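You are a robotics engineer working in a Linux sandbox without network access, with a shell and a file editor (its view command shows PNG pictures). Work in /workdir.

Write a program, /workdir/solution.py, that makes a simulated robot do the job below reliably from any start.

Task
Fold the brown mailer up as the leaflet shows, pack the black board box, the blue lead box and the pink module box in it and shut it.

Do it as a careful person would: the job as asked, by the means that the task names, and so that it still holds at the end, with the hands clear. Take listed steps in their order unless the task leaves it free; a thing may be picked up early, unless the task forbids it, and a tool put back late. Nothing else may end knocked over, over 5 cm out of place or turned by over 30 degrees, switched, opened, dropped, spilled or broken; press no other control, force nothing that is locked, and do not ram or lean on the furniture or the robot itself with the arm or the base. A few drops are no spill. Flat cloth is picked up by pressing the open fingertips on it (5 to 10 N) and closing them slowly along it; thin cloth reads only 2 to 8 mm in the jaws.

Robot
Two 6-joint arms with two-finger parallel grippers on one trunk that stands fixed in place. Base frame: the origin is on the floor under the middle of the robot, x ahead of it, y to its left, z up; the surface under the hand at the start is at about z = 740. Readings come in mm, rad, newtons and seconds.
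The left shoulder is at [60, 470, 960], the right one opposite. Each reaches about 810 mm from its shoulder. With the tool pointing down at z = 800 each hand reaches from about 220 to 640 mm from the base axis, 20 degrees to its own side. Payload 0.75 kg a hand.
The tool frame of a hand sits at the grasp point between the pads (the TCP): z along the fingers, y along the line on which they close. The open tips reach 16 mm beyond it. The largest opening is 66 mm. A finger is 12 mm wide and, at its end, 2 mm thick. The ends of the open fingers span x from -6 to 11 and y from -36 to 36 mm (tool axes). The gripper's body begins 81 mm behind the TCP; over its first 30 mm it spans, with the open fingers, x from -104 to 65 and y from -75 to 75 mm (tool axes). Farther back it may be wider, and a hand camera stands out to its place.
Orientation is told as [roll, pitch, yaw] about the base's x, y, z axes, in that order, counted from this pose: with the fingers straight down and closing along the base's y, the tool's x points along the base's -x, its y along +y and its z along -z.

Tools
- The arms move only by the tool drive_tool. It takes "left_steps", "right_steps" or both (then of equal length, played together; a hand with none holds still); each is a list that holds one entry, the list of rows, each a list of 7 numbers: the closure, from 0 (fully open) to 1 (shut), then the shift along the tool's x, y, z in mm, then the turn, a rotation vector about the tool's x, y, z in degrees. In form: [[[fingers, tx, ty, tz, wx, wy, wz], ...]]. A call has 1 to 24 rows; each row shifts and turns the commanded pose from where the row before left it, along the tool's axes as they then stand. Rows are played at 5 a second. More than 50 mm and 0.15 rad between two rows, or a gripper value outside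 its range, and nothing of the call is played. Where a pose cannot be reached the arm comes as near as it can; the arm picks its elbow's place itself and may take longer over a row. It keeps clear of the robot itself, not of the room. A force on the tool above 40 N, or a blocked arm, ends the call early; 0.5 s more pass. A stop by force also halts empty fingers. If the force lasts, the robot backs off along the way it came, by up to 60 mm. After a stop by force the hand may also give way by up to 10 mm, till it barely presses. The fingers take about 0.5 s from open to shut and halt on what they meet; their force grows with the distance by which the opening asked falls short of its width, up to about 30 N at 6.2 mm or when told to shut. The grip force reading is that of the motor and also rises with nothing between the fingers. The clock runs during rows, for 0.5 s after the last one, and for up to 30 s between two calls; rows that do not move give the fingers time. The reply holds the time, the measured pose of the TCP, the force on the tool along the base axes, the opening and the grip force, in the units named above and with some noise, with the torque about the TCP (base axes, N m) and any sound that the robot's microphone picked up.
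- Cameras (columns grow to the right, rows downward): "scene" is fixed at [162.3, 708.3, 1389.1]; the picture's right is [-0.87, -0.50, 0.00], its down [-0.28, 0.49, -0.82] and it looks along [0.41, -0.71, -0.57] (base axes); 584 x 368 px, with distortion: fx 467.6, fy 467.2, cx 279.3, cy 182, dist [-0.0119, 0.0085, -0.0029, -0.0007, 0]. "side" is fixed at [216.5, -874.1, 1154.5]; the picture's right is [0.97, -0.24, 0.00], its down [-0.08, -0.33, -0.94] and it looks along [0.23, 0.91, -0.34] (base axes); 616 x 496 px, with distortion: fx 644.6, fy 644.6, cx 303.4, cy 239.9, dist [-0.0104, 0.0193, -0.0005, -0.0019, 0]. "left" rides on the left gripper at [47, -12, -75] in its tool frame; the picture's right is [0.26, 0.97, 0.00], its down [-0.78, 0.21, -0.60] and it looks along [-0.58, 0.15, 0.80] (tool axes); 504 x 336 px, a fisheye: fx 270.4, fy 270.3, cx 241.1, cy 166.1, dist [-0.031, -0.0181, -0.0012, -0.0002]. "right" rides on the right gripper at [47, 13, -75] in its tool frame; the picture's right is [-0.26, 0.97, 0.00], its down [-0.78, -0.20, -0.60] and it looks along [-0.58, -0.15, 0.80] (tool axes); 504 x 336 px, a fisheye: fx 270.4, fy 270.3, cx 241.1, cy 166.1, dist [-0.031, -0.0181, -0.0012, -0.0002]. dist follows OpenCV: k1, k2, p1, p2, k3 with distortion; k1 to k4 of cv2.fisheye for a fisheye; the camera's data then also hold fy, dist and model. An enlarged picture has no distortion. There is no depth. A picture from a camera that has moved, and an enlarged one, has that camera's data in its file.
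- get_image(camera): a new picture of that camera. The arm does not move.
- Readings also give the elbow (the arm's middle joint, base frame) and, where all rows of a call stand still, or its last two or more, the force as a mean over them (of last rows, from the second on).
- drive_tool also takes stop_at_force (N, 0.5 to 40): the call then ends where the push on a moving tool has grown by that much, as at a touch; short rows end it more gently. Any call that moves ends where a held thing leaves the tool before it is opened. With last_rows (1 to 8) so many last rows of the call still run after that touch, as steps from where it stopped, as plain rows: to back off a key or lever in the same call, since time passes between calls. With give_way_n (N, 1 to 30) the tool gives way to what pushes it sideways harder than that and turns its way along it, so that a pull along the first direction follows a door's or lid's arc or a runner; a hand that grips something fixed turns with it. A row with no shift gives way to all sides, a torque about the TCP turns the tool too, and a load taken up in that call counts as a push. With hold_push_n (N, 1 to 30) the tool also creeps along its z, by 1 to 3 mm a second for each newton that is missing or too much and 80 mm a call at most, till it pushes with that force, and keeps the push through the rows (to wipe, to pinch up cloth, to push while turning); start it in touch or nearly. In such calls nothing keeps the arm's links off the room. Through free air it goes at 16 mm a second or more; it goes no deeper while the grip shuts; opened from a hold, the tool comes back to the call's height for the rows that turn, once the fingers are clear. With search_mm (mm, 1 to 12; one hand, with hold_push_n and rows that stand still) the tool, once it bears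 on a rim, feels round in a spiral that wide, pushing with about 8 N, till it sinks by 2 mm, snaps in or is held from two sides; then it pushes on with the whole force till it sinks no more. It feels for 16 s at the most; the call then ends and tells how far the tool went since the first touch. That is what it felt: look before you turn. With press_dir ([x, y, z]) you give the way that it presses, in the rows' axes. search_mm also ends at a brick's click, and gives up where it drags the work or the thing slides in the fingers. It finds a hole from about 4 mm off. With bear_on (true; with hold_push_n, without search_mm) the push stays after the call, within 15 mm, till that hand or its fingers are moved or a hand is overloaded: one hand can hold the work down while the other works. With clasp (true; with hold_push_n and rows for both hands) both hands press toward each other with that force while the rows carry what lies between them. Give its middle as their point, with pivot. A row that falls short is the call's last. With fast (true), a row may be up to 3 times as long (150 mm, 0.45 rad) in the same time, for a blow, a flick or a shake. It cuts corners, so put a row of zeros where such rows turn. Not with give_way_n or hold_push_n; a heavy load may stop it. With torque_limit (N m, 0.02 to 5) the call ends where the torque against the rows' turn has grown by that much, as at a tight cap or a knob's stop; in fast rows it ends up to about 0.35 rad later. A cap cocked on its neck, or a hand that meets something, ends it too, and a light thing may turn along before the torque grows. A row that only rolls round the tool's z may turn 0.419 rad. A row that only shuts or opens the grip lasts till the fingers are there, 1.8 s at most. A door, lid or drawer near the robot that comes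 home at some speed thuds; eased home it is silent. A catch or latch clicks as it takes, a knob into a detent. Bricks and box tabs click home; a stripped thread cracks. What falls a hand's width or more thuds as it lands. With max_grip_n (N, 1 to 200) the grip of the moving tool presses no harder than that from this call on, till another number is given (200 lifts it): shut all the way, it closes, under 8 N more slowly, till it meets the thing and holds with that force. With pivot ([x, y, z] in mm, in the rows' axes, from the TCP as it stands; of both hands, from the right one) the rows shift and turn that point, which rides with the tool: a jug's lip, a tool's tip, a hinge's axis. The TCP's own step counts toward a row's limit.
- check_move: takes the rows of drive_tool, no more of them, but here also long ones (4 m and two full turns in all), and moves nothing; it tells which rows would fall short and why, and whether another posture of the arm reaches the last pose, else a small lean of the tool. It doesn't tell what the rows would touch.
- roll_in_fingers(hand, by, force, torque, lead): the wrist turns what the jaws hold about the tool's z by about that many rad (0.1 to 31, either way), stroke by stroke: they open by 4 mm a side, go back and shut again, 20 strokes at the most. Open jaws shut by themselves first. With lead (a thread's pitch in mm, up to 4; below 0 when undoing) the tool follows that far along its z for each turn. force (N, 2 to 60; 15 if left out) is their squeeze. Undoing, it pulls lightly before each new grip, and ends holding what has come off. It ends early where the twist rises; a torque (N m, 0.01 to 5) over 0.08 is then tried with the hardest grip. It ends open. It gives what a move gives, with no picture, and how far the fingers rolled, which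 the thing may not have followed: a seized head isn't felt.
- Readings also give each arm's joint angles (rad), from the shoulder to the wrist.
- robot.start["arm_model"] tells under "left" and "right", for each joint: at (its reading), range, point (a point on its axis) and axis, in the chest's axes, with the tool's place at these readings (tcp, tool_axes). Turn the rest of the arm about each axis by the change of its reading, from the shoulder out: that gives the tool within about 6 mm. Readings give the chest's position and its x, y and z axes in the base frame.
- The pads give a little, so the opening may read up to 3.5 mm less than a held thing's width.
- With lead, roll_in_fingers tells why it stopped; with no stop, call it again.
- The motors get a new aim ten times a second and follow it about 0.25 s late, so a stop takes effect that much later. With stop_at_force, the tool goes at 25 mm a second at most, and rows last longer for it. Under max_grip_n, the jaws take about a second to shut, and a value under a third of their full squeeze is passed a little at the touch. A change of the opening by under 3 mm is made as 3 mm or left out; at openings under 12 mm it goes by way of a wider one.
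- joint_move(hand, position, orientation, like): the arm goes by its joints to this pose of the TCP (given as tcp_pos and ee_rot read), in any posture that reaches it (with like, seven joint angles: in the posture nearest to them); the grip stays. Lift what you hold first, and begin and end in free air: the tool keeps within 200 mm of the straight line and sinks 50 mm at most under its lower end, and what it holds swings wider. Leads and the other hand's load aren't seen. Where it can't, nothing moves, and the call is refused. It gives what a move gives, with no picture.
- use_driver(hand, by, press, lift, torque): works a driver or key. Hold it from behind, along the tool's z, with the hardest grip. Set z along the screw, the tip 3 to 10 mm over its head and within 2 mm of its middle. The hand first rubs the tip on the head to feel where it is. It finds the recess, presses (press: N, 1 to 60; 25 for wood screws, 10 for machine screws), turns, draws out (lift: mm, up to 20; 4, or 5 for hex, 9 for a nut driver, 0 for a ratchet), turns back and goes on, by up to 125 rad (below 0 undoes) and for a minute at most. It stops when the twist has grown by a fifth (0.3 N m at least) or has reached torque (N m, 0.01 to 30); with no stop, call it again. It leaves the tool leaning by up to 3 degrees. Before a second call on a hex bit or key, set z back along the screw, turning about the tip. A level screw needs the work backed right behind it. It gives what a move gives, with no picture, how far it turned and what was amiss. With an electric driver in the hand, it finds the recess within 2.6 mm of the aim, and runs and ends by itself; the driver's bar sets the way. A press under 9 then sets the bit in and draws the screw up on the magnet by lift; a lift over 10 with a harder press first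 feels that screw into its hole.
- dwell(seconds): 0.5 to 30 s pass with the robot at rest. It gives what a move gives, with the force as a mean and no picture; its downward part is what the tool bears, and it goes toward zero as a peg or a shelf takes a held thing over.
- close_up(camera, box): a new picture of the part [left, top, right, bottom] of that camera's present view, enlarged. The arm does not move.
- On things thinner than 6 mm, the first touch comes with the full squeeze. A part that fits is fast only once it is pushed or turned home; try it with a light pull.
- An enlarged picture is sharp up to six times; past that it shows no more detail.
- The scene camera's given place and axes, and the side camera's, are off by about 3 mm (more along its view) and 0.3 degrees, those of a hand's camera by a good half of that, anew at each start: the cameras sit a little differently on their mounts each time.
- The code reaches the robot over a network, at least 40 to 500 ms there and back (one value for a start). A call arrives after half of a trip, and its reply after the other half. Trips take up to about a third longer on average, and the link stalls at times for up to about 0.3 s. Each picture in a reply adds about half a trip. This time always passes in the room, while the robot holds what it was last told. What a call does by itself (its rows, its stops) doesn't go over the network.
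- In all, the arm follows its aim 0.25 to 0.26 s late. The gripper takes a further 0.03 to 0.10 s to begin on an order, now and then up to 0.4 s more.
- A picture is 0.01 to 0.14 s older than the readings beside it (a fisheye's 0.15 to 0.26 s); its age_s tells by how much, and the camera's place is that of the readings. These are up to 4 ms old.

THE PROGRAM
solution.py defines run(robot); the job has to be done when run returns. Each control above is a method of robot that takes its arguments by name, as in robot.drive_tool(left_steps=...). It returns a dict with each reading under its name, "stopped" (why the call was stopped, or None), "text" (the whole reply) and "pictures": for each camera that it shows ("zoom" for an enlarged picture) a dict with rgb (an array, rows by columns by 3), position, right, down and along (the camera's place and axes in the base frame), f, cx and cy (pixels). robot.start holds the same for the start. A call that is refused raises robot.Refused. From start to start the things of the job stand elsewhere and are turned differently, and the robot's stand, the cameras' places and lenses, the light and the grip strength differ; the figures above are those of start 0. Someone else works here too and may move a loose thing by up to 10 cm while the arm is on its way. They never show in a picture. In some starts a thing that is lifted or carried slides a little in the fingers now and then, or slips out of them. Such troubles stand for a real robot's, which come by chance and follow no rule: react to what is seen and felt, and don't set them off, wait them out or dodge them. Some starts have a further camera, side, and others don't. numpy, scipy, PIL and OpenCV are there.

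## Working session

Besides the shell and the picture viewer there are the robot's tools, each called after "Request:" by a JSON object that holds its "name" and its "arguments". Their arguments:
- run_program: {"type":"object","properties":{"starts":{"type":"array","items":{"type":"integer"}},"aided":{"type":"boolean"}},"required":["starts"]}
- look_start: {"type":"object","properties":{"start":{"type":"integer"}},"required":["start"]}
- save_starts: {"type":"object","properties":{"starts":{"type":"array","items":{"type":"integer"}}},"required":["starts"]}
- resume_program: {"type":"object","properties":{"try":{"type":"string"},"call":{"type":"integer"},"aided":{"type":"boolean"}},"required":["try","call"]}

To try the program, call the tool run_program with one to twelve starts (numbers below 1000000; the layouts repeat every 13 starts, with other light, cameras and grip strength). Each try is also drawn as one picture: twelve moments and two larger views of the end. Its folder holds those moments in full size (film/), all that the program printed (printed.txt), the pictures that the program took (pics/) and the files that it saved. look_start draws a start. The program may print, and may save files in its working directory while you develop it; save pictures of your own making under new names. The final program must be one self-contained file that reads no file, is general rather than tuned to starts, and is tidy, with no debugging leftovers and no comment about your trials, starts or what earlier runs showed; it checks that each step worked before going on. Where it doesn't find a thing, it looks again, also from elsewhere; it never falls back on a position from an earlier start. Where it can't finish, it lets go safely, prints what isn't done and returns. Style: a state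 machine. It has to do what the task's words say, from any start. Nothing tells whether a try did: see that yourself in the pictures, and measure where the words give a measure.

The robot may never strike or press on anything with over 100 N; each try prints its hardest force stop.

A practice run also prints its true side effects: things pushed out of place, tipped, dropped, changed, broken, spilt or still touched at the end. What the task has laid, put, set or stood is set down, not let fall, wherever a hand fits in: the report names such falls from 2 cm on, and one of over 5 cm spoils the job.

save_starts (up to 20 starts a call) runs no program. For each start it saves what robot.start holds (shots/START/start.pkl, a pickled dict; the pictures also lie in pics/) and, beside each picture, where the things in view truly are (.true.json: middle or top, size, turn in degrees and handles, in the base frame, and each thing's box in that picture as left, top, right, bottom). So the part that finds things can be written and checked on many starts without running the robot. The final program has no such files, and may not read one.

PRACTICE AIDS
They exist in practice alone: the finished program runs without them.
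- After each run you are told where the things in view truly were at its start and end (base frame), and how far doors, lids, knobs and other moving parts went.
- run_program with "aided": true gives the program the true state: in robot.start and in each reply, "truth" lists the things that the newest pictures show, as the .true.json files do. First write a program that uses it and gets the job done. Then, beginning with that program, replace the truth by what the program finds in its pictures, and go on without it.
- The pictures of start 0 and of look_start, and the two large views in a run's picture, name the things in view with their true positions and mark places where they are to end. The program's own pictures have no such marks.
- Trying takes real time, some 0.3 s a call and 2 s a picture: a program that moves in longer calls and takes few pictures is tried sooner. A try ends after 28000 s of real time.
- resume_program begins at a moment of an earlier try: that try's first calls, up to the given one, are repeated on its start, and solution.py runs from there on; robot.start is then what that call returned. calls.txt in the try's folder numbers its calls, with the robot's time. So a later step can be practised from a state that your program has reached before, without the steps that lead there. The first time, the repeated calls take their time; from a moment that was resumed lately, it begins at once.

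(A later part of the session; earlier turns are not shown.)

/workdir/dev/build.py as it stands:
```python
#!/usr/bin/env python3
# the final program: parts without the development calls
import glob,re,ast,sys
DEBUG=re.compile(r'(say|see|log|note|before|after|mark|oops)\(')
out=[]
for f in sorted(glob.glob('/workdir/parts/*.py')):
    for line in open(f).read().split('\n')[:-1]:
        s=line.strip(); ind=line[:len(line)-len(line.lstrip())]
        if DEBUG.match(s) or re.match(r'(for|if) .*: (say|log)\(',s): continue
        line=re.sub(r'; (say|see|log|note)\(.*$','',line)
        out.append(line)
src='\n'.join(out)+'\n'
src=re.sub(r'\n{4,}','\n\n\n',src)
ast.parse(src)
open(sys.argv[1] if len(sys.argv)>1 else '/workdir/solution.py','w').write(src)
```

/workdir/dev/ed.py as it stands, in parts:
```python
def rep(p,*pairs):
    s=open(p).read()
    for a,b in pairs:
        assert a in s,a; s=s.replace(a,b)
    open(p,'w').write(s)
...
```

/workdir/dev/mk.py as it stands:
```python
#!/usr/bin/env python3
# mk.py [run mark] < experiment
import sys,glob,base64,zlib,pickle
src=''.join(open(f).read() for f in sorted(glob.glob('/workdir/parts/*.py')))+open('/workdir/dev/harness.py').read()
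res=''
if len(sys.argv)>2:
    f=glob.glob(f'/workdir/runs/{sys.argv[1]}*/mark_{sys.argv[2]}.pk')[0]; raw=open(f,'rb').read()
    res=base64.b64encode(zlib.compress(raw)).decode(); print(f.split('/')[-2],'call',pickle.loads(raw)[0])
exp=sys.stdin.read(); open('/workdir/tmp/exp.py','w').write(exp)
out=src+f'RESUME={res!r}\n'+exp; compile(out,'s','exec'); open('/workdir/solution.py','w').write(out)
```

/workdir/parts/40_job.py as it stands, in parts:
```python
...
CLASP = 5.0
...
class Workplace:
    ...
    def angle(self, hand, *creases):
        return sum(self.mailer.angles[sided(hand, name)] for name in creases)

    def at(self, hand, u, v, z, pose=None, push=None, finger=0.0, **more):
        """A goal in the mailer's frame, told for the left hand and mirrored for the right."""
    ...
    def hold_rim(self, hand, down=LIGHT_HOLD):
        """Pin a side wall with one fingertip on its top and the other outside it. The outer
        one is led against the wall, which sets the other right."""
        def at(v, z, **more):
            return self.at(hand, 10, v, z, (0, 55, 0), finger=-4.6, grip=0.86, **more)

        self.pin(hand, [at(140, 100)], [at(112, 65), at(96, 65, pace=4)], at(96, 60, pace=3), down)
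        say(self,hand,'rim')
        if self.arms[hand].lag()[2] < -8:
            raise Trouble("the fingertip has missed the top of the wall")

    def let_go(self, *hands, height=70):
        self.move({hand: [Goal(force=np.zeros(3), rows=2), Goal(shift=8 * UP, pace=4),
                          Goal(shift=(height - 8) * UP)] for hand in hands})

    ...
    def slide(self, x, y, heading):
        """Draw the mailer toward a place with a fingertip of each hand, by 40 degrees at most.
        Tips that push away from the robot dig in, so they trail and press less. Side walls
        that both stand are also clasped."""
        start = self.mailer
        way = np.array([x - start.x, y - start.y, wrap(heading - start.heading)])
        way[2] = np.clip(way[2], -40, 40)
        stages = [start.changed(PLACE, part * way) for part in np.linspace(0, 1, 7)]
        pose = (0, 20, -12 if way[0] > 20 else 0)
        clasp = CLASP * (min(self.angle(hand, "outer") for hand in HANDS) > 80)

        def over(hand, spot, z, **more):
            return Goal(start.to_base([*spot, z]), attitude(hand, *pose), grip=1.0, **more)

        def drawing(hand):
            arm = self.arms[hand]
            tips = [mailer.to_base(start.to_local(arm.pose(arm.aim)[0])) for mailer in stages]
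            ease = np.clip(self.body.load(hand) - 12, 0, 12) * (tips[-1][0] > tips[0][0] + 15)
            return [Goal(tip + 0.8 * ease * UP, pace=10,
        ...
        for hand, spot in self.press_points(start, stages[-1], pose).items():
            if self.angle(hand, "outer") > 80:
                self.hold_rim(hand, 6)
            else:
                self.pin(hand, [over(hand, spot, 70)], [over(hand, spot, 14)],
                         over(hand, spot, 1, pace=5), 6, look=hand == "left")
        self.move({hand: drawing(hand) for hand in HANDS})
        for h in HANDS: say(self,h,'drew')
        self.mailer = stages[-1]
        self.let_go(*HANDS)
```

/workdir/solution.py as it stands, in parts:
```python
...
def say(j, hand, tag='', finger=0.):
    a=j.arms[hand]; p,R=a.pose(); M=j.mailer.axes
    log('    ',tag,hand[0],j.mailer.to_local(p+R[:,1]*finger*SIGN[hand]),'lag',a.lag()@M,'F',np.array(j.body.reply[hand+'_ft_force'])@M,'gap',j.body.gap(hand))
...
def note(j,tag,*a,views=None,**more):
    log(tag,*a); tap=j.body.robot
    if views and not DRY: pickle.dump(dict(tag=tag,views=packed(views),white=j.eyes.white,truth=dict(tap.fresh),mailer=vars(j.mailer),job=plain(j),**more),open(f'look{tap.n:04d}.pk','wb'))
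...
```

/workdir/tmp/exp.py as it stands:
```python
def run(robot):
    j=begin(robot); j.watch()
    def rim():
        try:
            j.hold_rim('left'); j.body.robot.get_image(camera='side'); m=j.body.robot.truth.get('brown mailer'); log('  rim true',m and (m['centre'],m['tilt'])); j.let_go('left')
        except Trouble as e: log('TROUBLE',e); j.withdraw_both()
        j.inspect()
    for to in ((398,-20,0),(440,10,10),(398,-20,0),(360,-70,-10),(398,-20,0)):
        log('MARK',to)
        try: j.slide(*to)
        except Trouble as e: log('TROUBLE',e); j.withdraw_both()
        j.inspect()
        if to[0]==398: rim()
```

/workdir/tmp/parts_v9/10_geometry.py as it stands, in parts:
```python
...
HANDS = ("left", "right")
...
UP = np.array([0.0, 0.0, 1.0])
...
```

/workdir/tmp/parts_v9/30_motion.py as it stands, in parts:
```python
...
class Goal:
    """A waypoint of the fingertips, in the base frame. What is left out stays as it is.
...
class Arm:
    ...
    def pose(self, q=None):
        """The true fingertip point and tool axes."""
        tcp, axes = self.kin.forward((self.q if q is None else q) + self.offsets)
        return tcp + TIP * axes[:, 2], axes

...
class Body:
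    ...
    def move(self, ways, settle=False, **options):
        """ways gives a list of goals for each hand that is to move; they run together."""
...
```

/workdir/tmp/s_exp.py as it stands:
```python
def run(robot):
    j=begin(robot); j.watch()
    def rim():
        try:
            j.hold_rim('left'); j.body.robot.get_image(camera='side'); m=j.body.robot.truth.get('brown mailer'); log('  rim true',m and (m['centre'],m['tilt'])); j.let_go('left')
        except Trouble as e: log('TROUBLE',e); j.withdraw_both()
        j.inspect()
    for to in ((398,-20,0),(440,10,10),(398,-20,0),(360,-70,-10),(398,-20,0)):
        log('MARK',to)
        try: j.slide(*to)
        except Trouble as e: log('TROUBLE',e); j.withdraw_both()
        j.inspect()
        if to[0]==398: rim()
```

```bash
cd /workdir && cp tmp/final_v9.py solution.py; cat runs/100_start125/log.txt | cut -c1-170 | head -70; echo; cat runs/098_start125/log.txt | cut -c1-170 | head -50; cat tmp/rim_exp.py
```

```text
MARK (398, -20, 0)
GLANCE
   glance 0 79297 79297
GLANCE
   glance 8 80412 76170
     rim l [  9.  100.2  57.6] lag [-1.   1.5  1.4] F [-0.1  1.3 10.4] gap 10.4
GLANCE
   glance 8 74561 71387
GLANCE
   glance 5 72984 72218
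     rim r [  17.5 -104.4   56.3] lag [ 7.5 -5.8  0.1] F [-2.1 -3.3 17.1] gap 11.1
     drew l [-5.5 94.8 57.7] lag [-5.8  0.7  1.5] F [ 5.3 10.1  5. ] gap 10.1
     drew r [   1.1 -109.3   56.6] lag [ 9.9 -6.3  0.4] F [ 6.3 -8.3  6.7] gap 10.5
LOOK 892 400 -18 0.4 err -4.9 1.1 0.4 | LFE=90 LI=87 RI=86
  items black [ 10. -51.  12.] 5 t0 blue [ 8. 57. 13.] -2 t0 pink [ 5.  5. 20.] 7 t0
GLANCE
   glance 0 78464 78464
GLANCE
   glance 6 74241 72638
     rim l [ 11.4 103.4  56.5] lag [1.4 4.7 0.3] F [ 0.1 -1.5 19.8] gap 11.7
  rim true ([406.0, -25.0, 744.0], 1)
LOOK 915 403 -26 0.2 err -4.4 1.0 0.2 | LFE=90 RI=86
  items black [ 10. -52.  12.] 4 t0 blue [ 8. 58. 13.] -3 t0 pink [ 5.  5. 20.] 7 t0
MARK (440, 10, 10)
GLANCE
   glance 0 77505 77505
GLANCE
   glance 6 78868 74706
     rim l [10.8 99.4 58.3] lag [0.8 0.8 2.1] F [-1.7 -0.3  9.7] gap 10.8
GLANCE
   glance 6 72197 69823
GLANCE
   glance 4 68730 66665
     rim r [  12.3 -101.8   56.1] lag [ 2.3 -3.1 -0.2] F [-6.  -4.7 17.5] gap 11.4
     drew l [ 37.9 142.3  57.2] lag [7.3 7.5 1. ] F [-1.2  9.9  8.3] gap 11.1
     drew r [ 63.  -59.5  55.8] lag [-1.2  0.1 -4.9] F [ -7.2 -16.6  14.1] gap 11.4
LOOK 953 441 13 6.7 err -5.4 1.5 -0.3 | LFE=90 RI=87
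  items black [  8.8 -51.5  12. ] 4 t0 blue [ 8.2 58.4 13. ] -3 t0 pink [ 4.8  6.5 20. ] 7 t0
MARK (398, -20, 0)
GLANCE
   glance 0 78664 78664
GLANCE
   glance 3 80090 78299
     rim l [12.8 98.1 65.1] lag [ 2.9 -0.6  8.9] F [-0.5  0.2 15.4] gap 7.8
GLANCE
   glance 8 80076 78653
GLANCE
   glance 5 76303 74483
     rim r [  19.4 -110.4   54.5] lag [  9.4 -11.8  -1.7] F [-3.7 -4.9 16.7] gap 11.1
     drew l [-30.5  68.6  65.9] lag [-5.8  0.1  9.7] F [ 2.6 10.6  7.2] gap 9.8
     drew r [ -32.1 -139.7   55.4] lag [ 15.8 -12.3  -0.8] F [ 7.7 -8.6  6.5] gap 9.4
LOOK 991 310 98 8.2 err -4.3 0.9 0.2 | LFE=90 RW=94
  items black [ 14.3 -70.7  13. ] 0 t0 blue [15.1 21.1 13. ] 0 t0 pink [ 12.6 -25.   20. ] 0 t0
GLANCE
   glance 0 66282 66282
GLANCE
   glance 7 64292 60429
     rim l [  8.5 102.1  54.6] lag [-1.5  3.5 -1.6] F [-0.6  0.5 13.8] gap 11.8
  rim true ([317.0, 90.0, 741.0], 0)
LOOK 1015 313 90 8.0 err -5.5 1.6 -0.0 | LFE=90 RW=94
  items black [ 12.6 -68.4  12. ] 0 t0 blue [14.2 22.2 13. ] 0 t0 pink [ 11.9 -22.9  20. ] 0 t0
MARK (360, -70, -10)
GLANCE
   glance 0 72800 72800
GLANCE
   glance 4 73305 72561
     rim l [10.2 94.8 64.9] lag [ 0.2 -3.9  8.7] F [-3.3  2.1 16.6] gap 7.2
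GLANCE
   glance 7 77440 76663
GLANCE

MARK wing_right1 788 t=0
GLANCE
   glance 0 71120 71120
GLANCE
   glance 0 65909 65909
     wing from -6 r [  85.6 -128.5  105.3] lag [ 0.5 -0.7 -0.6] F [ 3.1  2.3 -0.9] gap 0.0
     swept r [ 32.9 -66.1 104. ] lag [ 6.  -0.1 -3.1] F [ 2.2 -0.2 -2. ] gap 0.0
LOOK 821 409 -17 2.6 err -5.3 1.9 -0.4 lid=-4(-2) RW=83(83) | LFE=90 LI=87 RI=87
  items black [  9.4 -50.6  12. ] 4 t0 blue [ 8.  56.7 13. ] -3 t0 pink [ 5.3  5.7 20. ] 6 t0
MARK wing_left1 821 t=1651
GLANCE
   glance 0 69662 69662
GLANCE
   glance 0 61106 61106
     wing from -0 l [ 84.3 130.6 106.1] lag [1.  0.2 1.1] F [-0.3  0.8 -0.9] gap 0.0
     swept l [ 30.3  64.3 114.9] lag [ 1.5 -1.8  6.8] F [-0.2  0.2 -1.3] gap 0.0
LOOK 854 410 -16 2.6 err -4.8 2.0 -0.4 lid=-4(-2) LW=81(81) | LFE=90 LI=87 RI=87
  items black [  9.4 -50.6  12. ] 4 t0 blue [ 8.  56.7 13. ] -3 t0 pink [ 6.3  5.7 20. ] 7 t0
MARK lid1 854 t=1725
GLANCE
   glance 0 82222 82222
GLANCE
   glance 3 76826 75779
     rim l [  9.3 107.1  55.1] lag [-0.7  4.9 -1.1] F [ 0.9 -1.9 17.9] gap 11.4
     grasp r [ 59.9 -38.6 201.1] lag [-3.5  1.4 -0.2] F [-7.2 -4.   0. ] gap 1.8
     tuck r [ 27.5 -41.7 165.3] lag [ 6.5 -1.7 -1.6] F [-2.7 -1.3  4.7] gap 2.0
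LOOK 888 414 -19 3.0 err -4.7 0.8 0.0 lid=1(2) tuck=55(56) | LFE=90
  items black [ 10.4 -50.6  12. ] 4 t0 blue [ 8.  56.7 13. ] -3 t0 pink [ 6.3  5.7 20. ] 7 t0
      r [ -0.3 -10.4 168.8] lag [ 1.7 -0.4 -3.1] F [4.7 3.6 2.7] gap 41.0
      r [-20.1 -10.5 137.4] lag [ 0.6 -0.4 -7.4] F [-2.7  0.4  6. ] gap 41.1
      r [-17.7 -12.1 115.5] lag [ 9.2 -2.1 -1.1] F [1.8 2.  9. ] gap 41.7
      r [-19.1 -13.4  99. ] lag [18.5 -3.9 10.7] F [4.6 3.5 8.1] gap 42.4
   ! 897 ['stopped in row 7 (right hand): the held thing left the tool; the commanded pose is now the measured one']
      r [-35.1 -15.9  61.8] lag [ 8.5 -6.3  3.5] F [2.9 2.6 0.5] gap 41.2
      r [-57.7 -12.6  82.6] lag [ 3.5 -2.6  1.5] F [-1.6 -4.4  4. ] gap 56.6
      r [-49.9  -9.2  85.7] lag [16.5  0.9 23.9] F [-1.2 -2.7 22.2] gap 60.1
LOOK 910 384 -108 -49.3 err -4.3 0.3 -0.3 lid=11(12) tuck=59(58) | LI=86 LR=93 RI=87
  items black [ 15.2 -55.6  12. ] 2 t0 blue [13.5 59.8 13. ] -6 t0 pink [12.4  5.1 20. ] 5 t0
MARK centre_3983 910 t=1855
TROUBLE the mailer lies out of reach ['do_centre', 'slide', 'press_points']
MARK recover1 910 t=1855
LOOK 926 384 -108 -49.2 err -4.3 0.1 -0.2 | LFE=90 LI=86 LR=93 RI=87
  items black [ 15.2 -55.6  12. ] 2 t0 blue [13.5 59.8 13. ] -6 t0 pink [12.4  5.1 20. ] 5 t0
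MARK centre_3984 926 t=1886
TROUBLE the mailer lies out of reach ['do_centre', 'slide', 'press_points']
MARK recover2 926 t=1886
LOOK 942 384 -108 -49.2 err -4.3 0.0 -0.2 | LFE=90 LI=86 LR=93 RI=87
  items black [ 15.2 -55.6  12. ] 2 t0 blue [13.5 59.8 13. ] -6 t0 pink [12.4  5.1 20. ] 5 t0
MARK centre_3985 942 t=1909
TROUBLE the mailer lies out of reach ['do_centre', 'slide', 'press_points']
def run(robot):
    j=begin(robot); j.watch('lid','tuck'); tap=j.body.robot
    def test(name,hand,dv,grip,side,dz=0):
        def at(v,z,**more): return j.at(hand,10,v+dv,z+dz,(0,55,0),finger=-33*(1-grip),grip=grip,**more)
        near=[at(112,66),at(99.5,66,pace=4)] if side else [at(112,75),at(99.5,72,pace=6)]
        j.move({hand:[at(140,100)]}); j.move({hand:near},settle=True)
        j.move({hand:[at(99.5,60,pace=3),Goal(force=-5*UP,rows=2),Goal(rows=2)]}); l1=j.arms[hand].lag()@j.mailer.axes
        j.move({hand:[Goal(force=-14*UP,rows=2),Goal(rows=4)]}); l2=j.arms[hand].lag()@j.mailer.axes
        tap.get_image(camera='side'); m=tap.truth.get('brown mailer')
        log('R',name,dv,dz,l1,l2,round(j.body.load(hand)),j.body.gap(hand),m and (m['centre'],m['tilt']))
        j.move({hand:[Goal(force=np.zeros(3),rows=4),Goal(shift=20*UP,pace=3),at(140,100)]})
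        j.inspect()
    for name,grip,side in (('A',0.8,1),('B',0.86,1),('C',0.86,0)):
        for dv in (0,-3,-6,-9,3,5): test(name,'left',dv,grip,side)
```

```bash
cd /workdir && sed -n 1,140p parts/10_geometry.py; cat runs/097_start113/log.txt | cut -c1-170 | head -50
```

```text
"""Folds the mailer, packs the three boxes in it and shuts it.

The blank is fitted to the pictures as a model of hinged panels, which also tells where the
hands and cameras truly are. One hand pins the card while the other folds; each crease is
overbent and kept so for a while. Job, at the end of the file, is the state machine.
"""

import re
from contextlib import suppress

import cv2
import numpy as np
from scipy.optimize import least_squares
from scipy.spatial.transform import Rotation

HANDS = ("left", "right")
SIGN = {"left": 1, "right": -1}
OTHER = {"left": "right", "right": "left"}
TABLE = 740.0
UP = np.array([0.0, 0.0, 1.0])
DOWNWARD = np.diag([-1.0, 1.0, -1.0])


# ---------------------------------------------------------------- geometry

def unit(v):
    v = np.asarray(v, float)
    return v / (np.linalg.norm(v, axis=-1, keepdims=True) + 1e-12)


def sind(a):
    return np.sin(np.radians(a))


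def cosd(a):
    return np.cos(np.radians(a))


def wrap(a, period=360.0):
    return (a + period / 2) % period - period / 2


def from_rotvec(v):
    t = np.linalg.norm(v)
    if t < 1e-12:
        return np.eye(3)
    x, y, z = np.asarray(v) / t
    k = np.array([[0, -z, y], [z, 0, -x], [-y, x, 0]])
    return np.eye(3) + np.sin(t) * k + (1 - np.cos(t)) * k @ k


def to_rotvec(m):
    return Rotation.from_matrix(m).as_rotvec()


def turn(axis, degrees):
    return from_rotvec(unit(axis) * np.radians(degrees))


def attitude(hand, yaw=0.0, lean=0.0, pitch=0.0, roll=0.0):
    """Tool axes, told for the left hand and mirrored for the right. From pointing down, roll
    spins the tool, pitch swings the fingers ahead, lean swings them inward, and yaw turns all
    that about the vertical."""
    s = SIGN[hand]
    return (turn(UP, s * yaw) @ turn([-s, 0, 0], lean) @ turn([0, -1, 0], pitch)
            @ turn(UP, s * roll) @ DOWNWARD)


class Kinematics:
    """The six turning joints of one arm, from robot.start["arm_model"]."""

    JOINTS = [0, 1, 3, 4, 5, 6]

    def __init__(self, start, hand):
        model = start["arm_model"][hand]
        chest = np.array([0.0, 0.0, round(start["chest position"][2])])
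        self.home = np.array(model["at"])[self.JOINTS]
        self.limits = np.array(model["range"])[self.JOINTS]
        self.limits[2, 0] = np.radians(15)      # the elbow is never stretched right out
        self.points = np.array(model["point"])[self.JOINTS] + chest
        self.axes = unit(np.array(model["axis"])[self.JOINTS])
        self.tcp = np.array(model["tcp"]) + chest
        self.tool = Rotation.from_matrix(np.array(model["tool_axes"]).T).as_matrix()

    def chain(self, q):
        """TCP, tool axes, and each joint's point and axis."""
        rot, shift, points, axes = np.eye(3), np.zeros(3), [], []
        for point, axis, angle in zip(self.points, self.axes, q - self.home):
            points.append(rot @ point + shift)
            axes.append(rot @ axis)
            step = from_rotvec(axis * angle)
            shift = shift + rot @ (point - step @ point)
            rot = rot @ step
        return rot @ self.tcp + shift, rot @ self.tool, np.array(points), np.array(axes)

    def forward(self, q):
        return self.chain(q)[:2]

    def inverse(self, p, rot, q):
        """The joint angles nearest to q for a pose, and the miss in mm."""
        q = np.array(q, float)
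        for _ in range(40):
            here, axes_now, points, axes = self.chain(q)
            miss = np.r_[p - here, 200 * to_rotvec(rot @ axes_now.T)]
            if np.abs(miss).max() < 0.02:
                break
            jac = np.vstack([np.cross(axes, here - points).T, 200 * axes.T])
            step = np.linalg.solve(jac.T @ jac + 4 * np.eye(6), jac.T @ miss)
            step *= min(1.0, 0.4 / (np.abs(step).max() + 1e-12))
            q = np.clip(q + step, self.limits[:, 0] + 0.03, self.limits[:, 1] - 0.03)
        return q, float(np.linalg.norm(miss))


# ---------------------------------------------------------------- the mailer
# Its frame lies on the table under the middle of the floor panel: u toward the
# lid, v to the left, z up. Panels are given as they lie in the flat blank.

CARD = 3.0
WALL_U, WALL_V = 56.5, 103.2
EAR_V, RIM_V, INNER_V, EDGE_V = 100.0, 161.4, 168.0, 225.0
LID_U, TUCK_U, WING_V = 114.5, 224.5, 91.5


def mirrored(half):
    return half + [(u, -v) for u, v in half[::-1] if v]


def make_panels():
    """name: (parent, a point of the crease, its axis, outline)."""
    panels = {
        "floor": (None, None, None, mirrored([(-WALL_U, WALL_V), (WALL_U, WALL_V)])),
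        "front": ("floor", (-WALL_U, 0), (0, 1), mirrored(
            [(-104, 0), (-107, 7.4), (-114.5, 10.5), (-114.5, 100.5), (-WALL_U, 100.5)])),
        "back": ("floor", (WALL_U, 0), (0, -1), mirrored([(WALL_U, 100.5), (LID_U, 100.5)])),
        "lid": ("back", (LID_U, 0), (0, -1), mirrored([(LID_U, 93), (225.5, 93)])),
        "tuck": ("lid", (TUCK_U, 0), (0, -1), mirrored(
            [(TUCK_U, 88.5), (255, 88.5), (263, 87), (270.5, 82), (275.5, 75), (277, 66)])),
    }
    ear = [(59.5, EAR_V), (59.5, 149), (64, 153), (97, 153), (111, 128), (112.5, EAR_V)]
    wing = [(116, WING_V), (116, 95), (122, 108), (132, 120), (146, 132), (162, 141),
R A 0 0 [-0.5 -2.8 -0.3] [-1.7  0.9 -2.7] 21 16.9 ([410.0, -12.0, 752.0], 6)
   ! 885 ['stopped in row 6 (left hand): the held thing left the tool; the commanded pose is now the measured one']
LOOK 894 415 -21 0.8 err 5.1 -4.8 -0.2 | LBE=90 LFE=90 LI=86 LR=95 LW=94 RI=87
  items black [  5.  -55.1  12. ] 3 t0 blue [ 6.  55.9 13. ] -2 t0 pink [ 6.   1.9 20. ] 2 t0
R A -3 0 [0.5 1.  0.9] [0.5 2.1 0.9] 22 18.0 ([410.0, -18.0, 743.0], 1)
LOOK 911 415 -23 0.8 err 5.3 -4.0 -0.2 | LBE=90 LFE=90 LI=85 LR=95 LW=94 RI=87
  items black [  5.1 -54.1  12. ] 3 t0 blue [ 6.  55.9 14. ] -2 t0 pink [ 7.1  2.9 20. ] 2 t0
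R A -6 0 [-0.2 -0.5  0.7] [-2.9  3.2 -4.1] 22 17.8 ([410.0, -23.0, 756.0], 8)
   ! 920 ['stopped in row 7 (left hand): the held thing left the tool; the commanded pose is now the measured one']
LOOK 929 417 -30 0.4 err 4.7 -4.3 -0.6 | LBE=90 LFE=90 LI=85 LR=95 LW=94 RI=87
  items black [  4.  -55.1  12. ] 2 t0 blue [ 6.  56.9 13. ] -3 t0 pink [ 6.1  3.9 20. ] 1 t0
R A -9 0 [ 1.2 -0.4  1.2] [1.7 3.2 0.2] 22 17.8 ([412.0, -34.0, 745.0], 2)
LOOK 945 417 -41 0.4 err 5.1 -5.1 -0.6 | LBE=90 LFE=90 LI=86 LR=95 LW=93 RI=87
  items black [  4.  -56.1  12. ] 2 t0 blue [ 6.  56.9 13. ] -3 t0 pink [ 7.1  2.9 20. ] 1 t0
R A 3 0 [ 0.9 -0.1  0.5] [ 0.7  1.9 -0.1] 21 18.3 ([412.0, -36.0, 743.0], 1)
LOOK 961 417 -41 0.4 err 5.0 -4.8 -0.6 | LBE=90 LFE=90 LI=85 LR=95 LW=93 RI=87
  items black [  4.  -56.1  12. ] 2 t0 blue [ 6.  56.9 13. ] -3 t0 pink [ 7.1  2.9 20. ] 1 t0
R A 5 0 [ 0.7  1.1 -0.8] [ 0.4  4.3 -1.9] 24 17.8 ([412.0, -36.0, 743.0], 1)
LOOK 975 418 -43 0.2 err 4.7 -5.1 0.2 | LBE=90 LFE=90 LI=86 LR=94 LW=93 RI=87
  items black [  4. -56.  12.] 3 t0 blue [ 5. 57. 13.] -2 t0 pink [ 6.  3. 20.] 2 t0
R B 0 0 [-0.8 -0.8  1.6] [-0.1  1.7  0.6] 23 13.9 ([413.0, -40.0, 744.0], 1)
LOOK 992 418 -46 0.2 err 5.1 -4.4 0.2 | LBE=90 LFE=90 LI=86 LR=94 LW=93 RI=87
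  items black [  5. -57.  12.] 3 t0 blue [ 6. 58. 13.] -2 t0 pink [ 7.  4. 20.] 2 t0
R B -3 0 [0.8 0.1 1.6] [-0.5  3.7 -0.2] 22 13.4 ([413.0, -47.0, 743.0], 1)
LOOK 1009 419 -53 0.2 err 4.8 -4.7 0.2 | LBE=90 LFE=90 LI=86 LR=94 LW=93 RI=87
  items black [  5. -58.  12.] 3 t0 blue [ 6. 58. 13.] -2 t0 pink [ 7.  4. 20.] 2 t0
R B -6 0 [-0.1 -0.9  0.3] [0.3 0.3 0.5] 22 13.6 ([415.0, -57.0, 743.0], 1)
LOOK 1024 419 -63 0.4 err 5.4 -4.5 -0.6 | LBE=90 LFE=90 LI=86 LR=94 LW=93 RI=87
  items black [  4.  -59.1  12. ] 2 t0 blue [ 7.  58.9 13. ] -3 t0 pink [ 7.1  3.9 20. ] 1 t0
R B -9 0 [-0.2 -0.9  0.9] [-0.6  0.4 -0.3] 24 14.5 ([415.0, -70.0, 742.0], 0)
LOOK 1041 420 -77 0.6 err 4.6 -5.2 -0.4 | LBE=90 LFE=90 LI=86 LR=93 LW=93 RI=87
  items black [  3.9 -61.1  12. ] 2 t0 blue [ 6.  58.9 13. ] -2 t0 pink [ 7.1  3.9 20. ] 2 t0
R B 3 0 [ 3.7 -0.3  1.8] [3.1 3.  0.5] 24 13.6 ([415.0, -72.0, 742.0], 1)
LOOK 1058 420 -78 0.5 err 5.0 -5.1 -0.5 | LBE=90 LFE=90 LI=86 LR=93 LW=93 RI=87
  items black [  3.9 -61.1  12. ] 2 t0 blue [ 6.  58.9 13. ] -2 t0 pink [ 7.1  3.9 20. ] 1 t0
R B 5 0 [-2.1 -1.6  1.5] [-1.6  0.6  0.5] 23 13.6 ([415.0, -73.0, 742.0], 0)
LOOK 1075 421 -79 0.4 err 5.1 -4.5 -0.6 | LBE=90 LFE=90 LI=86 LR=93 LW=93 RI=87
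  items black [  4.  -60.1  12. ] 2 t0 blue [ 7.  59.9 13. ] -2 t0 pink [ 7.1  4.9 20. ] 1 t0
R C 0 0 [ 3.  -1.5  8.6] [2.3 0.9 7. ] 28 2.9 ([417.0, -76.0, 742.0], 0)
LOOK 1092 422 -82 0.3 err 5.1 -4.9 -0.7 | LBE=90 LFE=90 LI=86 LW=93 RI=87
  items black [  3.9 -61.1  12. ] 2 t0 blue [ 7.  59.9 13. ] -3 t0 pink [ 7.1  3.9 20. ] 1 t0
R C -3 0 [ 4.  -1.5  7.6] [4.3 1.8 7.4] 27 2.9 ([419.0, -81.0, 744.0], 1)
LOOK 1109 424 -87 0.0 err 5.0 -4.7 0.0 | LBE=90 LFE=90 LI=87 LW=93 RI=87
  items black [  5. -61.  12.] 2 t0 blue [ 6. 60. 13.] -2 t0 pink [ 7.  5. 20.] 2 t0
R C -6 0 [ 1.7 -3.5  8.7] [ 1.5 -1.7  8.2] 26 4.0 ([420.0, -82.0, 744.0], 1)
LOOK 1125 423 -85 0.5 err 4.2 -4.9 -0.5 | LBE=90 LFE=90 LI=86 LR=94 LW=93 RI=87
  items black [  2.9 -61.1  12. ] 2 t0 blue [ 6.  59.9 13. ] -2 t0 pink [ 6.1  3.9 20. ] 1 t0
R C -9 0 [ 1.9 -1.7  8.5] [ 1.2 -1.5  8.1] 27 3.5 ([419.0, -80.0, 741.0], 0)
LOOK 1140 424 -86 1.1 err 3.9 -5.3 0.1 | LBE=90 LFE=90 LI=86 LR=94 LW=93 RI=87
  items black [  3.9 -61.1  12. ] 2 t0 blue [ 5.1 60.9 13. ] -2 t0 pink [ 6.1  4.9 20. ] 2 t0
```

```bash
cd /workdir && grep -n "let_go\|hold_rim" parts/*.py | cut -c1-140; cat dev/ed.py; cat tmp/w_exp.py
```

```text
parts/40_job.py:84:    def hold_rim(self, hand, down=LIGHT_HOLD):
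parts/40_job.py:95:    def let_go(self, *hands, height=70):
parts/40_job.py:311:                self.hold_rim(hand, 6)
parts/40_job.py:318:        self.let_go(*HANDS)
parts/50_walls.py:31:        self.let_go("left")
parts/50_walls.py:53:        self.let_go("left")
parts/50_walls.py:66:        self.let_go("left", height=90)
parts/50_walls.py:82:        self.let_go("left")
parts/60_pack.py:46:        self.let_go(hand)
parts/60_pack.py:301:        self.let_go(*HANDS)
parts/70_states.py:216:        self.hold_rim("left")
def rep(p,*pairs):
    s=open(p).read()
    for a,b in pairs:
        assert a in s,a; s=s.replace(a,b)
    open(p,'w').write(s)
def sub(p,a,b,new):
    s=open(p).read(); i=s.index(a); k=s.index(b,i) if b else len(s); open(p,'w').write(s[:i]+new+s[k:])
_fw=Job.fold_wing
def fw(self,hand,bend): _fw(self,hand,bend-15*(self.tried("wing",hand)==1))
Job.fold_wing=fw
_o=Job.next_lid_step
def _n(self):
    if self.tried("lid"): return _o(self)
    for hand in ("right","left"):
        if not self.tried("wing",hand): return "wing",hand
    return ("lid",)
Job.next_lid_step=_n
```

```bash
cd /workdir && python3 - <<'E'
import sys; sys.path.insert(0,'dev')
from ed import *
rep('parts/40_job.py',
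("[at(112, 65), at(96, 65, pace=4)], at(96, 60, pace=3), down)","[at(112, 63), at(97.5, 63, pace=4)], at(97.5, 59, pace=3), down)"),
("""    def let_go(self, *hands, height=70):
        self.move({hand: [Goal(force=np.zeros(3), rows=2), Goal(shift=8 * UP, pace=4),
                          Goal(shift=(height - 8) * UP)] for hand in hands})
""","""    def let_go(self, *hands, height=70, back=0):
        \"\"\"Lift the fingertips off; with back, they first draw out along their length.\"\"\"
        self.move({hand: [Goal(force=np.zeros(3), rows=2), Goal(shift=8 * UP, pace=4),
                          *([Goal(shift=-back * self.arms[hand].pose()[1][:, 2], pace=10)] if back else []),
                          Goal(shift=(height - 8) * UP)] for hand in hands})
"""),
("""        self.mailer = stages[-1]
        self.let_go(*HANDS)""","""        self.mailer = stages[-1]
        self.let_go(*HANDS, back=30 * any(standing))"""),
("""        clasp = CLASP * (min(self.angle(hand, "outer") for hand in HANDS) > 80)
""","""        standing = [self.angle(hand, "outer") > 80 for hand in HANDS]
        clasp = CLASP * all(standing)
"""))
s=open('tmp/s_exp.py').read().replace("j.let_go('left')","j.let_go('left',back=30)"); open('tmp/s_exp.py','w').write(s)
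E
python3 dev/mk.py 096_start125 lid1 < tmp/s_exp.py
```

```text
096_start125 call 854
```

Request:
{"name": "resume_program", "arguments": {"try": "096_start125", "call": 854, "aided": true}}

```text
start 125: the program ran to its end; ended at 2006 s after 255 calls; force stops 0; side effects: none; picture: runs/102_start125/film.png
truly, at the start (base frame, mm): brown mailer middle [357.0, -28.0, 741.0], turned -60.0 degrees; black board box middle [362.0, -307.0, 749.0], turned -28.0 degrees; brown mailer inside top [360.0, -26.0, 743.0], turned -60.0 degrees; blue lead box middle [461.0, 249.0, 750.0], turned -11.0 degrees; pink module box middle [526.0, -339.0, 757.0], turned 49.0 degrees; brown mailer left back ear middle [366.0, 122.0, 741.0], turned to 0.0 degrees (shut 90.0, open 0.0); brown mailer left outer wall middle [290.0, 86.0, 741.0], turned to -0.0 degrees (shut 90.0, open 0.0); brown mailer left wall top middle [273.0, 114.0, 741.0], turned to 0.0 degrees (shut 90.0, open 0.0); brown mailer right inner wall middle [456.0, -198.0, 741.0], turned to 0.0 degrees (shut 90.0, open 0.0); brown mailer left inner wall middle [257.0, 142.0, 741.0], turned to 0.0 degrees (shut 90.0, open 0.0); brown mailer left lid wing middle [446.0, 156.0, 741.0], turned to 0.0 degrees (shut 90.0, open 0.0); brown mailer back wall middle [431.0, 15.0, 741.0], turned to -0.0 degrees (shut 90.0, open 0.0); brown mailer right wall top middle [440.0, -170.0, 741.0], turned to 0.0 degrees (shut 90.0, open 0.0); brown mailer left front ear middle [221.0, 37.0, 741.0], turned to -0.0 degrees (shut 90.0, open 0.0); brown mailer right front ear middle [347.0, -178.0, 741.0], turned to -0.0 degrees (shut 90.0, open 0.0); brown mailer lid middle [503.0, 58.0, 741.0], turned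 to -0.0 degrees (shut 90.0, open 0.0)
truly, at the end (base frame, mm): brown mailer middle [402.0, -25.0, 741.0], turned -92.0 degrees; black board box middle [411.0, -80.0, 752.0], turned 2.0 degrees; brown mailer inside top [406.0, -25.0, 743.0], turned -92.0 degrees; blue lead box middle [412.0, 35.0, 753.0], turned -5.0 degrees; pink module box middle [407.0, -20.0, 760.0], turned -175.0 degrees; brown mailer right lid wing middle [435.0, -117.0, 856.0], turned to 93.9 degrees (shut 90.0, open 0.0); brown mailer left lid wing middle [442.0, 65.0, 856.0], turned to 91.3 degrees (shut 90.0, open 0.0); brown mailer right wall top middle [398.0, -125.0, 799.0], turned to 93.3 degrees (shut 90.0, open 0.0); brown mailer tuck flap middle [460.0, -28.0, 935.0], turned to 0.1 degrees (shut 90.0, open 0.0); brown mailer left wall top middle [406.0, 75.0, 799.0], turned to 92.2 degrees (shut 90.0, open 0.0); brown mailer right outer wall middle [398.0, -129.0, 771.0], turned to 89.5 degrees (shut 90.0, open 0.0); brown mailer right inner wall middle [398.0, -122.0, 771.0], turned to 86.0 degrees (shut 90.0, open 0.0); brown mailer lid middle [460.0, -28.0, 854.0], turned to -0.3 degrees (shut 90.0, open 0.0); brown mailer front wall middle [346.0, -23.0, 770.0], turned to 89.7 degrees (shut 90.0, open 0.0); brown mailer left outer wall middle [407.0, 78.0, 771.0], turned to 89.5 degrees (shut 90.0, open 0.0); brown mailer left inner wall middle [406.0, 71.0, 771.0], turned to 87.1 degrees (shut 90.0, open 0.0)
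truly, parts that move: brown mailer left back ear turns from 90 (shut) to 0 (open) degrees: 0 at the start, 0 to 91 on the way, 89.5 at the end; brown mailer left outer wall turns from 90 (shut) to 0 (open) degrees: -0 at the start, -0 to 90.5 on the way, 89.5 at the end; brown mailer left wall top turns from 90 (shut) to 0 (open) degrees: 0 at the start, 0 to 92.6 on the way, 92.2 at the end; brown mailer right inner wall turns from 90 (shut) to 0 (open) degrees: 0 at the start, 0 to 87.7 on the way, 86 at the end; brown mailer left inner wall turns from 90 (shut) to 0 (open) degrees: 0 at the start, 0 to 87.1 on the way, 87.1 at the end; brown mailer left lid wing turns from 90 (shut) to 0 (open) degrees: 0 at the start, 0 to 91.7 on the way, 91.3 at the end; brown mailer back wall turns from 90 (shut) to 0 (open) degrees: -0 at the start, -0 to 89.7 on the way, 89.7 at the end; brown mailer right wall top turns from 90 (shut) to 0 (open) degrees: 0 at the start, 0 to 93.9 on the way, 93.3 at the end
```

```bash
cd /workdir && grep -v "GLANCE\|glance\|items" runs/102_start125/log.txt | cut -c1-100; python3 dev/mk.py 096_start113 lid1 < tmp/s_exp.py
```

```text
MARK (398, -20, 0)
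     rim l [11.6 99.6 57.7] lag [ 1.6 -0.5  2.5] F [-0.5 -0.3  9.8] gap 10.4
     rim r [  14.8 -105.5   55.8] lag [ 4.8 -5.4  0.6] F [-4.4 -4.7 17.2] gap 10.8
     drew l [ 1.2 98.  58.2] lag [0.8 2.4 3. ] F [ 5.4 10.5  4.8] gap 10.5
     drew r [   3.6 -110.2   56.5] lag [12.5 -5.7  1.3] F [ 7.6 -8.9  8.3] gap 9.4
LOOK 890 401 -20 1.7 err -4.3 1.3 -0.3 | LFE=90 LI=87
     rim l [  7.5 101.9  56.9] lag [-2.5  1.7  1.7] F [ 2.2 -1.4 19.4] gap 11.8
  rim true ([406.0, -26.0, 742.0], 0)
LOOK 914 403 -28 1.5 err -4.4 1.5 -0.5 | LFE=90 LI=87
MARK (440, 10, 10)
     rim l [ 11.  100.5  57.1] lag [1.  0.4 1.9] F [-1.1 -0.3  9.3] gap 11.1
     rim r [  12.6 -102.8   55.7] lag [ 2.6 -2.7  0.5] F [-6.7 -8.1 20.3] gap 11.3
     drew l [ 39.9 143.1  56.8] lag [6.3 6.  1.5] F [-3.2 10.2  8.4] gap 11.2
     drew r [ 63.6 -64.2  55.8] lag [ 0.6 -3.1 -6.1] F [ -7.5 -16.4  12.3] gap 9.5
LOOK 950 443 12 9.0 err -5.1 1.2 0.0 | LFE=90 LI=87
MARK (398, -20, 0)
     rim l [ 9.2 99.8 57.5] lag [-0.8 -0.3  2.3] F [-0.8 -0.9  8.5] gap 10.8
     rim r [  17.6 -107.1   54.2] lag [ 7.6 -7.  -1. ] F [-2.5 -3.4 18. ] gap 11.2
     drew l [-33.9  73.5  57.6] lag [-10.    1.    2.3] F [ 1.9 10.6  4.5] gap 11.3
     drew r [ -42.2 -135.4   56. ] lag [ 13.1 -10.1   0.7] F [ 6.7 -7.6  7. ] gap 9.6
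LOOK 988 399 -23 4.5 err -4.8 0.9 0.5 | LFE=90
     rim l [  9.  100.8  56.3] lag [-1.   0.7  1.1] F [-0.8 -0.9 22.3] gap 13.0
  rim true ([404.0, -29.0, 741.0], 0)
LOOK 1011 400 -28 4.7 err -4.4 1.4 -0.3 | LFE=90
MARK (360, -70, -10)
     rim l [ 9.3 99.7 57.8] lag [-0.7 -0.5  2.6] F [-0.8  0.2  9.6] gap 10.5
     rim r [  14.9 -101.7   56. ] lag [ 4.9 -1.5  0.7] F [-2.9 -3.1 19.4] gap 11.3
     drew l [-3.4 56.2 58.9] lag [4.6 0.9 3.7] F [ 3.  14.9  8.8] gap 11.2
     drew r [ -45.9 -144.1   56.8] lag [12.7 -5.6  1.6] F [ 2.8 -7.9 10.3] gap 11.2
LOOK 1049 370 -71 -7.1 err -5.3 0.9 -0.1 | LFE=90 RI=86 RR=93
MARK (398, -20, 0)
     rim l [10.9 99.9 57.4] lag [ 0.9 -0.2  2.1] F [-0.6  0.4 10.9] gap 10.7
     rim r [  11.3 -101.1   55.5] lag [ 1.3 -1.   0.3] F [-5.1 -6.6 19. ] gap 11.4
     drew l [ 23.3 159.6  57.9] lag [3.9 4.8 2.7] F [1.5 6.3 5.1] gap 10.1
     drew r [ 42.5 -44.2  56.1] lag [-1.5 -0.3 -4.8] F [ -5.  -16.5  13.3] gap 10.5
LOOK 1087 397 -16 -2.4 err -4.5 1.7 -0.4 | LFE=90 RI=86 RR=93 RW=94
     rim l [  9.1 100.8  56.9] lag [-0.9  0.6  1.6] F [ 0.2 -0.9 21.3] gap 12.0
  rim true ([402.0, -23.0, 741.0], 0)
LOOK 1109 397 -24 -2.4 err -4.6 1.0 -0.4 | LFE=90 RI=86 RR=93 RW=94
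096_start113 call 877
```

Request:
{"name": "resume_program", "arguments": {"try": "096_start113", "call": 877, "aided": true}}

```text
start 113: the program ran to its end; ended at 1849 s after 262 calls; force stops 0; side effects: none; picture: runs/103_start113/film.png
truly, at the start (base frame, mm): brown mailer middle [344.0, -70.0, 741.0], turned -77.0 degrees; black board box middle [659.0, -226.0, 749.0], turned -8.0 degrees; brown mailer inside top [348.0, -69.0, 743.0], turned -77.0 degrees; blue lead box middle [543.0, 303.0, 750.0], turned -94.0 degrees; pink module box middle [414.0, -323.0, 757.0], turned 179.0 degrees; brown mailer right outer wall middle [373.0, -199.0, 741.0], turned to -0.0 degrees (shut 90.0, open 0.0); brown mailer right wall top middle [380.0, -231.0, 741.0], turned to 0.0 degrees (shut 90.0, open 0.0); brown mailer right inner wall middle [387.0, -262.0, 741.0], turned to 0.0 degrees (shut 90.0, open 0.0); brown mailer left wall top middle [308.0, 91.0, 741.0], turned to 0.0 degrees (shut 90.0, open 0.0); brown mailer left inner wall middle [301.0, 122.0, 741.0], turned to 0.0 degrees (shut 90.0, open 0.0); brown mailer right front ear middle [289.0, -210.0, 741.0], turned to -0.0 degrees (shut 90.0, open 0.0); brown mailer left outer wall middle [315.0, 60.0, 741.0], turned to -0.0 degrees (shut 90.0, open 0.0); brown mailer left back ear middle [399.0, 71.0, 741.0], turned to 0.0 degrees (shut 90.0, open 0.0); brown mailer right back ear middle [453.0, -173.0, 741.0], turned to 0.0 degrees (shut 90.0, open 0.0); brown mailer left front ear middle [235.0, 34.0, 741.0], turned to -0.0 degrees (shut 90.0, open 0.0); brown mailer front wall middle [261.0, -88.0, 741.0], turned to 0.0 degrees (shut 90.0, open 0.0)
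truly, at the end (base frame, mm): brown mailer middle [393.0, -19.0, 741.0], turned -95.0 degrees; black board box middle [392.0, -78.0, 752.0], turned -3.0 degrees; brown mailer inside top [397.0, -19.0, 743.0], turned -95.0 degrees; blue lead box middle [406.0, 41.0, 753.0], turned 172.0 degrees; pink module box middle [400.0, -15.0, 760.0], turned -4.0 degrees; brown mailer right lid wing middle [421.0, -113.0, 856.0], turned to 90.8 degrees (shut 90.0, open 0.0); brown mailer left lid wing middle [437.0, 69.0, 856.0], turned to 93.2 degrees (shut 90.0, open 0.0); brown mailer right wall top middle [384.0, -118.0, 799.0], turned to 93.6 degrees (shut 90.0, open 0.0); brown mailer tuck flap middle [451.0, -24.0, 935.0], turned to 0.1 degrees (shut 90.0, open 0.0); brown mailer left wall top middle [402.0, 81.0, 799.0], turned to 93.1 degrees (shut 90.0, open 0.0); brown mailer right outer wall middle [384.0, -122.0, 771.0], turned to 89.5 degrees (shut 90.0, open 0.0); brown mailer right inner wall middle [384.0, -115.0, 771.0], turned to 85.7 degrees (shut 90.0, open 0.0); brown mailer left front ear middle [370.0, 84.0, 769.0], turned to 89.5 degrees (shut 90.0, open 0.0); brown mailer lid middle [450.0, -24.0, 854.0], turned to -0.3 degrees (shut 90.0, open 0.0); brown mailer left outer wall middle [402.0, 84.0, 771.0], turned to 89.5 degrees (shut 90.0, open 0.0); brown mailer left inner wall middle [401.0, 77.0, 771.0], turned to 86.2 degrees (shut 90.0, open 0.0)
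truly, parts that move: brown mailer right outer wall turns from 90 (shut) to 0 (open) degrees: -0 at the start, -0 to 90.5 on the way, 89.5 at the end; brown mailer right wall top turns from 90 (shut) to 0 (open) degrees: 0 at the start, 0 to 94.1 on the way, 93.6 at the end; brown mailer right inner wall turns from 90 (shut) to 0 (open) degrees: 0 at the start, 0 to 86.8 on the way, 85.7 at the end; brown mailer left wall top turns from 90 (shut) to 0 (open) degrees: 0 at the start, 0 to 94.9 on the way, 93.1 at the end; brown mailer left inner wall turns from 90 (shut) to 0 (open) degrees: 0 at the start, 0 to 87.1 on the way, 86.2 at the end; brown mailer right front ear turns from 90 (shut) to 0 (open) degrees: -0 at the start, -0 to 91 on the way, 89.5 at the end; brown mailer left outer wall turns from 90 (shut) to 0 (open) degrees: -0 at the start, -0 to 90.5 on the way, 89.5 at the end; brown mailer left back ear turns from 90 (shut) to 0 (open) degrees: 0 at the start, 0 to 91 on the way, 89.5 at the end
```

```bash
cd /workdir && grep "rim\|LOOK\|TROU\|!" runs/103_start113/log.txt | cut -c1-80; python3 dev/dry.py -b -l 8 2>&1 | grep "FAIL\|dry ok\|lim\|DONE" | grep -v jump | head; python3 dev/build.py; grep -c "say(\|note(" solution.py; wc -l solution.py
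```

```text
     rim l [ 9.3 99.8 57. ] lag [-0.7 -0.4  1.8] F [-1.2 -0.1 12.6] gap 11.4
     rim r [  16.2 -105.5   57.1] lag [ 6.2 -5.3  1.9] F [ 0.1 -3.9 14.2] gap 12
LOOK 915 397 -20 -0.5 err 4.9 -5.0 -0.5 | LBE=90 LFE=90 LI=87 LW=94 RI=87
     rim l [  9.7 101.5  56.7] lag [-0.3  1.4  1.4] F [ 0.3 -2.5 20.7] gap 14.3
  rim true ([392.0, -21.0, 743.0], 1)
LOOK 939 397 -28 -0.7 err 5.3 -4.9 -0.7 | LFE=90 LI=87 LW=94 RI=87
     rim l [10.5 99.3 57. ] lag [ 0.5 -0.9  1.7] F [-1.   0.3 10.1] gap 12.1
     rim r [  12.2 -103.    55.9] lag [ 2.2 -2.9  0.7] F [-2.7 -5.4 16.1] gap 12
LOOK 977 439 14 4.4 err 5.5 -5.2 -0.6 | LBE=90 LFE=90 LI=87 LW=93 RI=86
     rim l [ 8.4 98.7 56.6] lag [-1.6 -1.4  1.4] F [ 0.3 -1.7  9. ] gap 11.9
     rim r [  14.7 -104.8   56.3] lag [ 4.7 -4.7  1.1] F [-0.3 -3.3 16. ] gap 11
LOOK 1015 400 -22 1.6 err 4.8 -4.6 -0.4 | LBE=90 LFE=90 LI=87 LW=93 RI=86
     rim l [ 10.1 101.1  56.6] lag [0.1 1.  1.4] F [ 2.7 -2.4 20.4] gap 14.1
  rim true ([395.0, -22.0, 745.0], 2)
LOOK 1039 400 -29 1.4 err 5.1 -4.3 -0.6 | LFE=90 LI=87 LW=93 RI=86
     rim l [ 10.1 100.4  56. ] lag [0.1 0.3 0.8] F [-2.   0.2 12.6] gap 11.2
     rim r [  12.7 -105.1   57.1] lag [ 2.7 -5.   1.9] F [-1.5 -4.7 15.9] gap 11
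LOOK 1077 367 -70 -10.8 err 5.1 -3.9 -0.8 | LBE=90 LFE=90 LW=93 RI=87
     rim l [ 9.5 98.8 57.1] lag [-0.5 -1.3  1.9] F [-0.3 -0.6 12.6] gap 12.5
     rim r [  11.5 -100.9   55.8] lag [ 1.5 -0.8  0.6] F [ -1.5 -11.5  17.9] gap
LOOK 1115 398 -16 -5.4 err 5.4 -4.0 -0.4 | LBE=90 LFE=90 LW=93 RI=86 RR=94
     rim l [10.4 99.7 55.5] lag [ 0.4 -0.4  0.3] F [ 2.2 -1.7 24. ] gap 14.7
  rim true ([393.0, -16.0, 742.0], 0)
LOOK 1139 398 -23 -5.4 err 5.0 -4.1 -0.4 | LFE=90 LI=86 LR=93 LW=93 RI=86 RR=94
DRY FAIL AttributeError("'Fake' object has no attribute 'get_image'") [('run', 13), ('rim', 5), ('f', 2117)]
0
2067 solution.py
```

```bash
cd /workdir && echo "" | python3 dev/mk.py; python3 dev/dry.py -b -l 8 2>&1 | grep "FAIL\|dry ok\|lim\|DONE" | grep -v jump | head; python3 dev/build.py; cp solution.py tmp/final_v10.py; rm -rf tmp/parts_v10; cp -r parts tmp/parts_v10; python3 -m pyflakes solution.py 2>&1 | head; grep -n "say(\|note(\|see(\|log(\|open(" solution.py
```

```text
ALL DONE
dry ok
python3.13: No module named pyflakes
528:    shade = np.log(colours.sum(-1) + 0.2)
```

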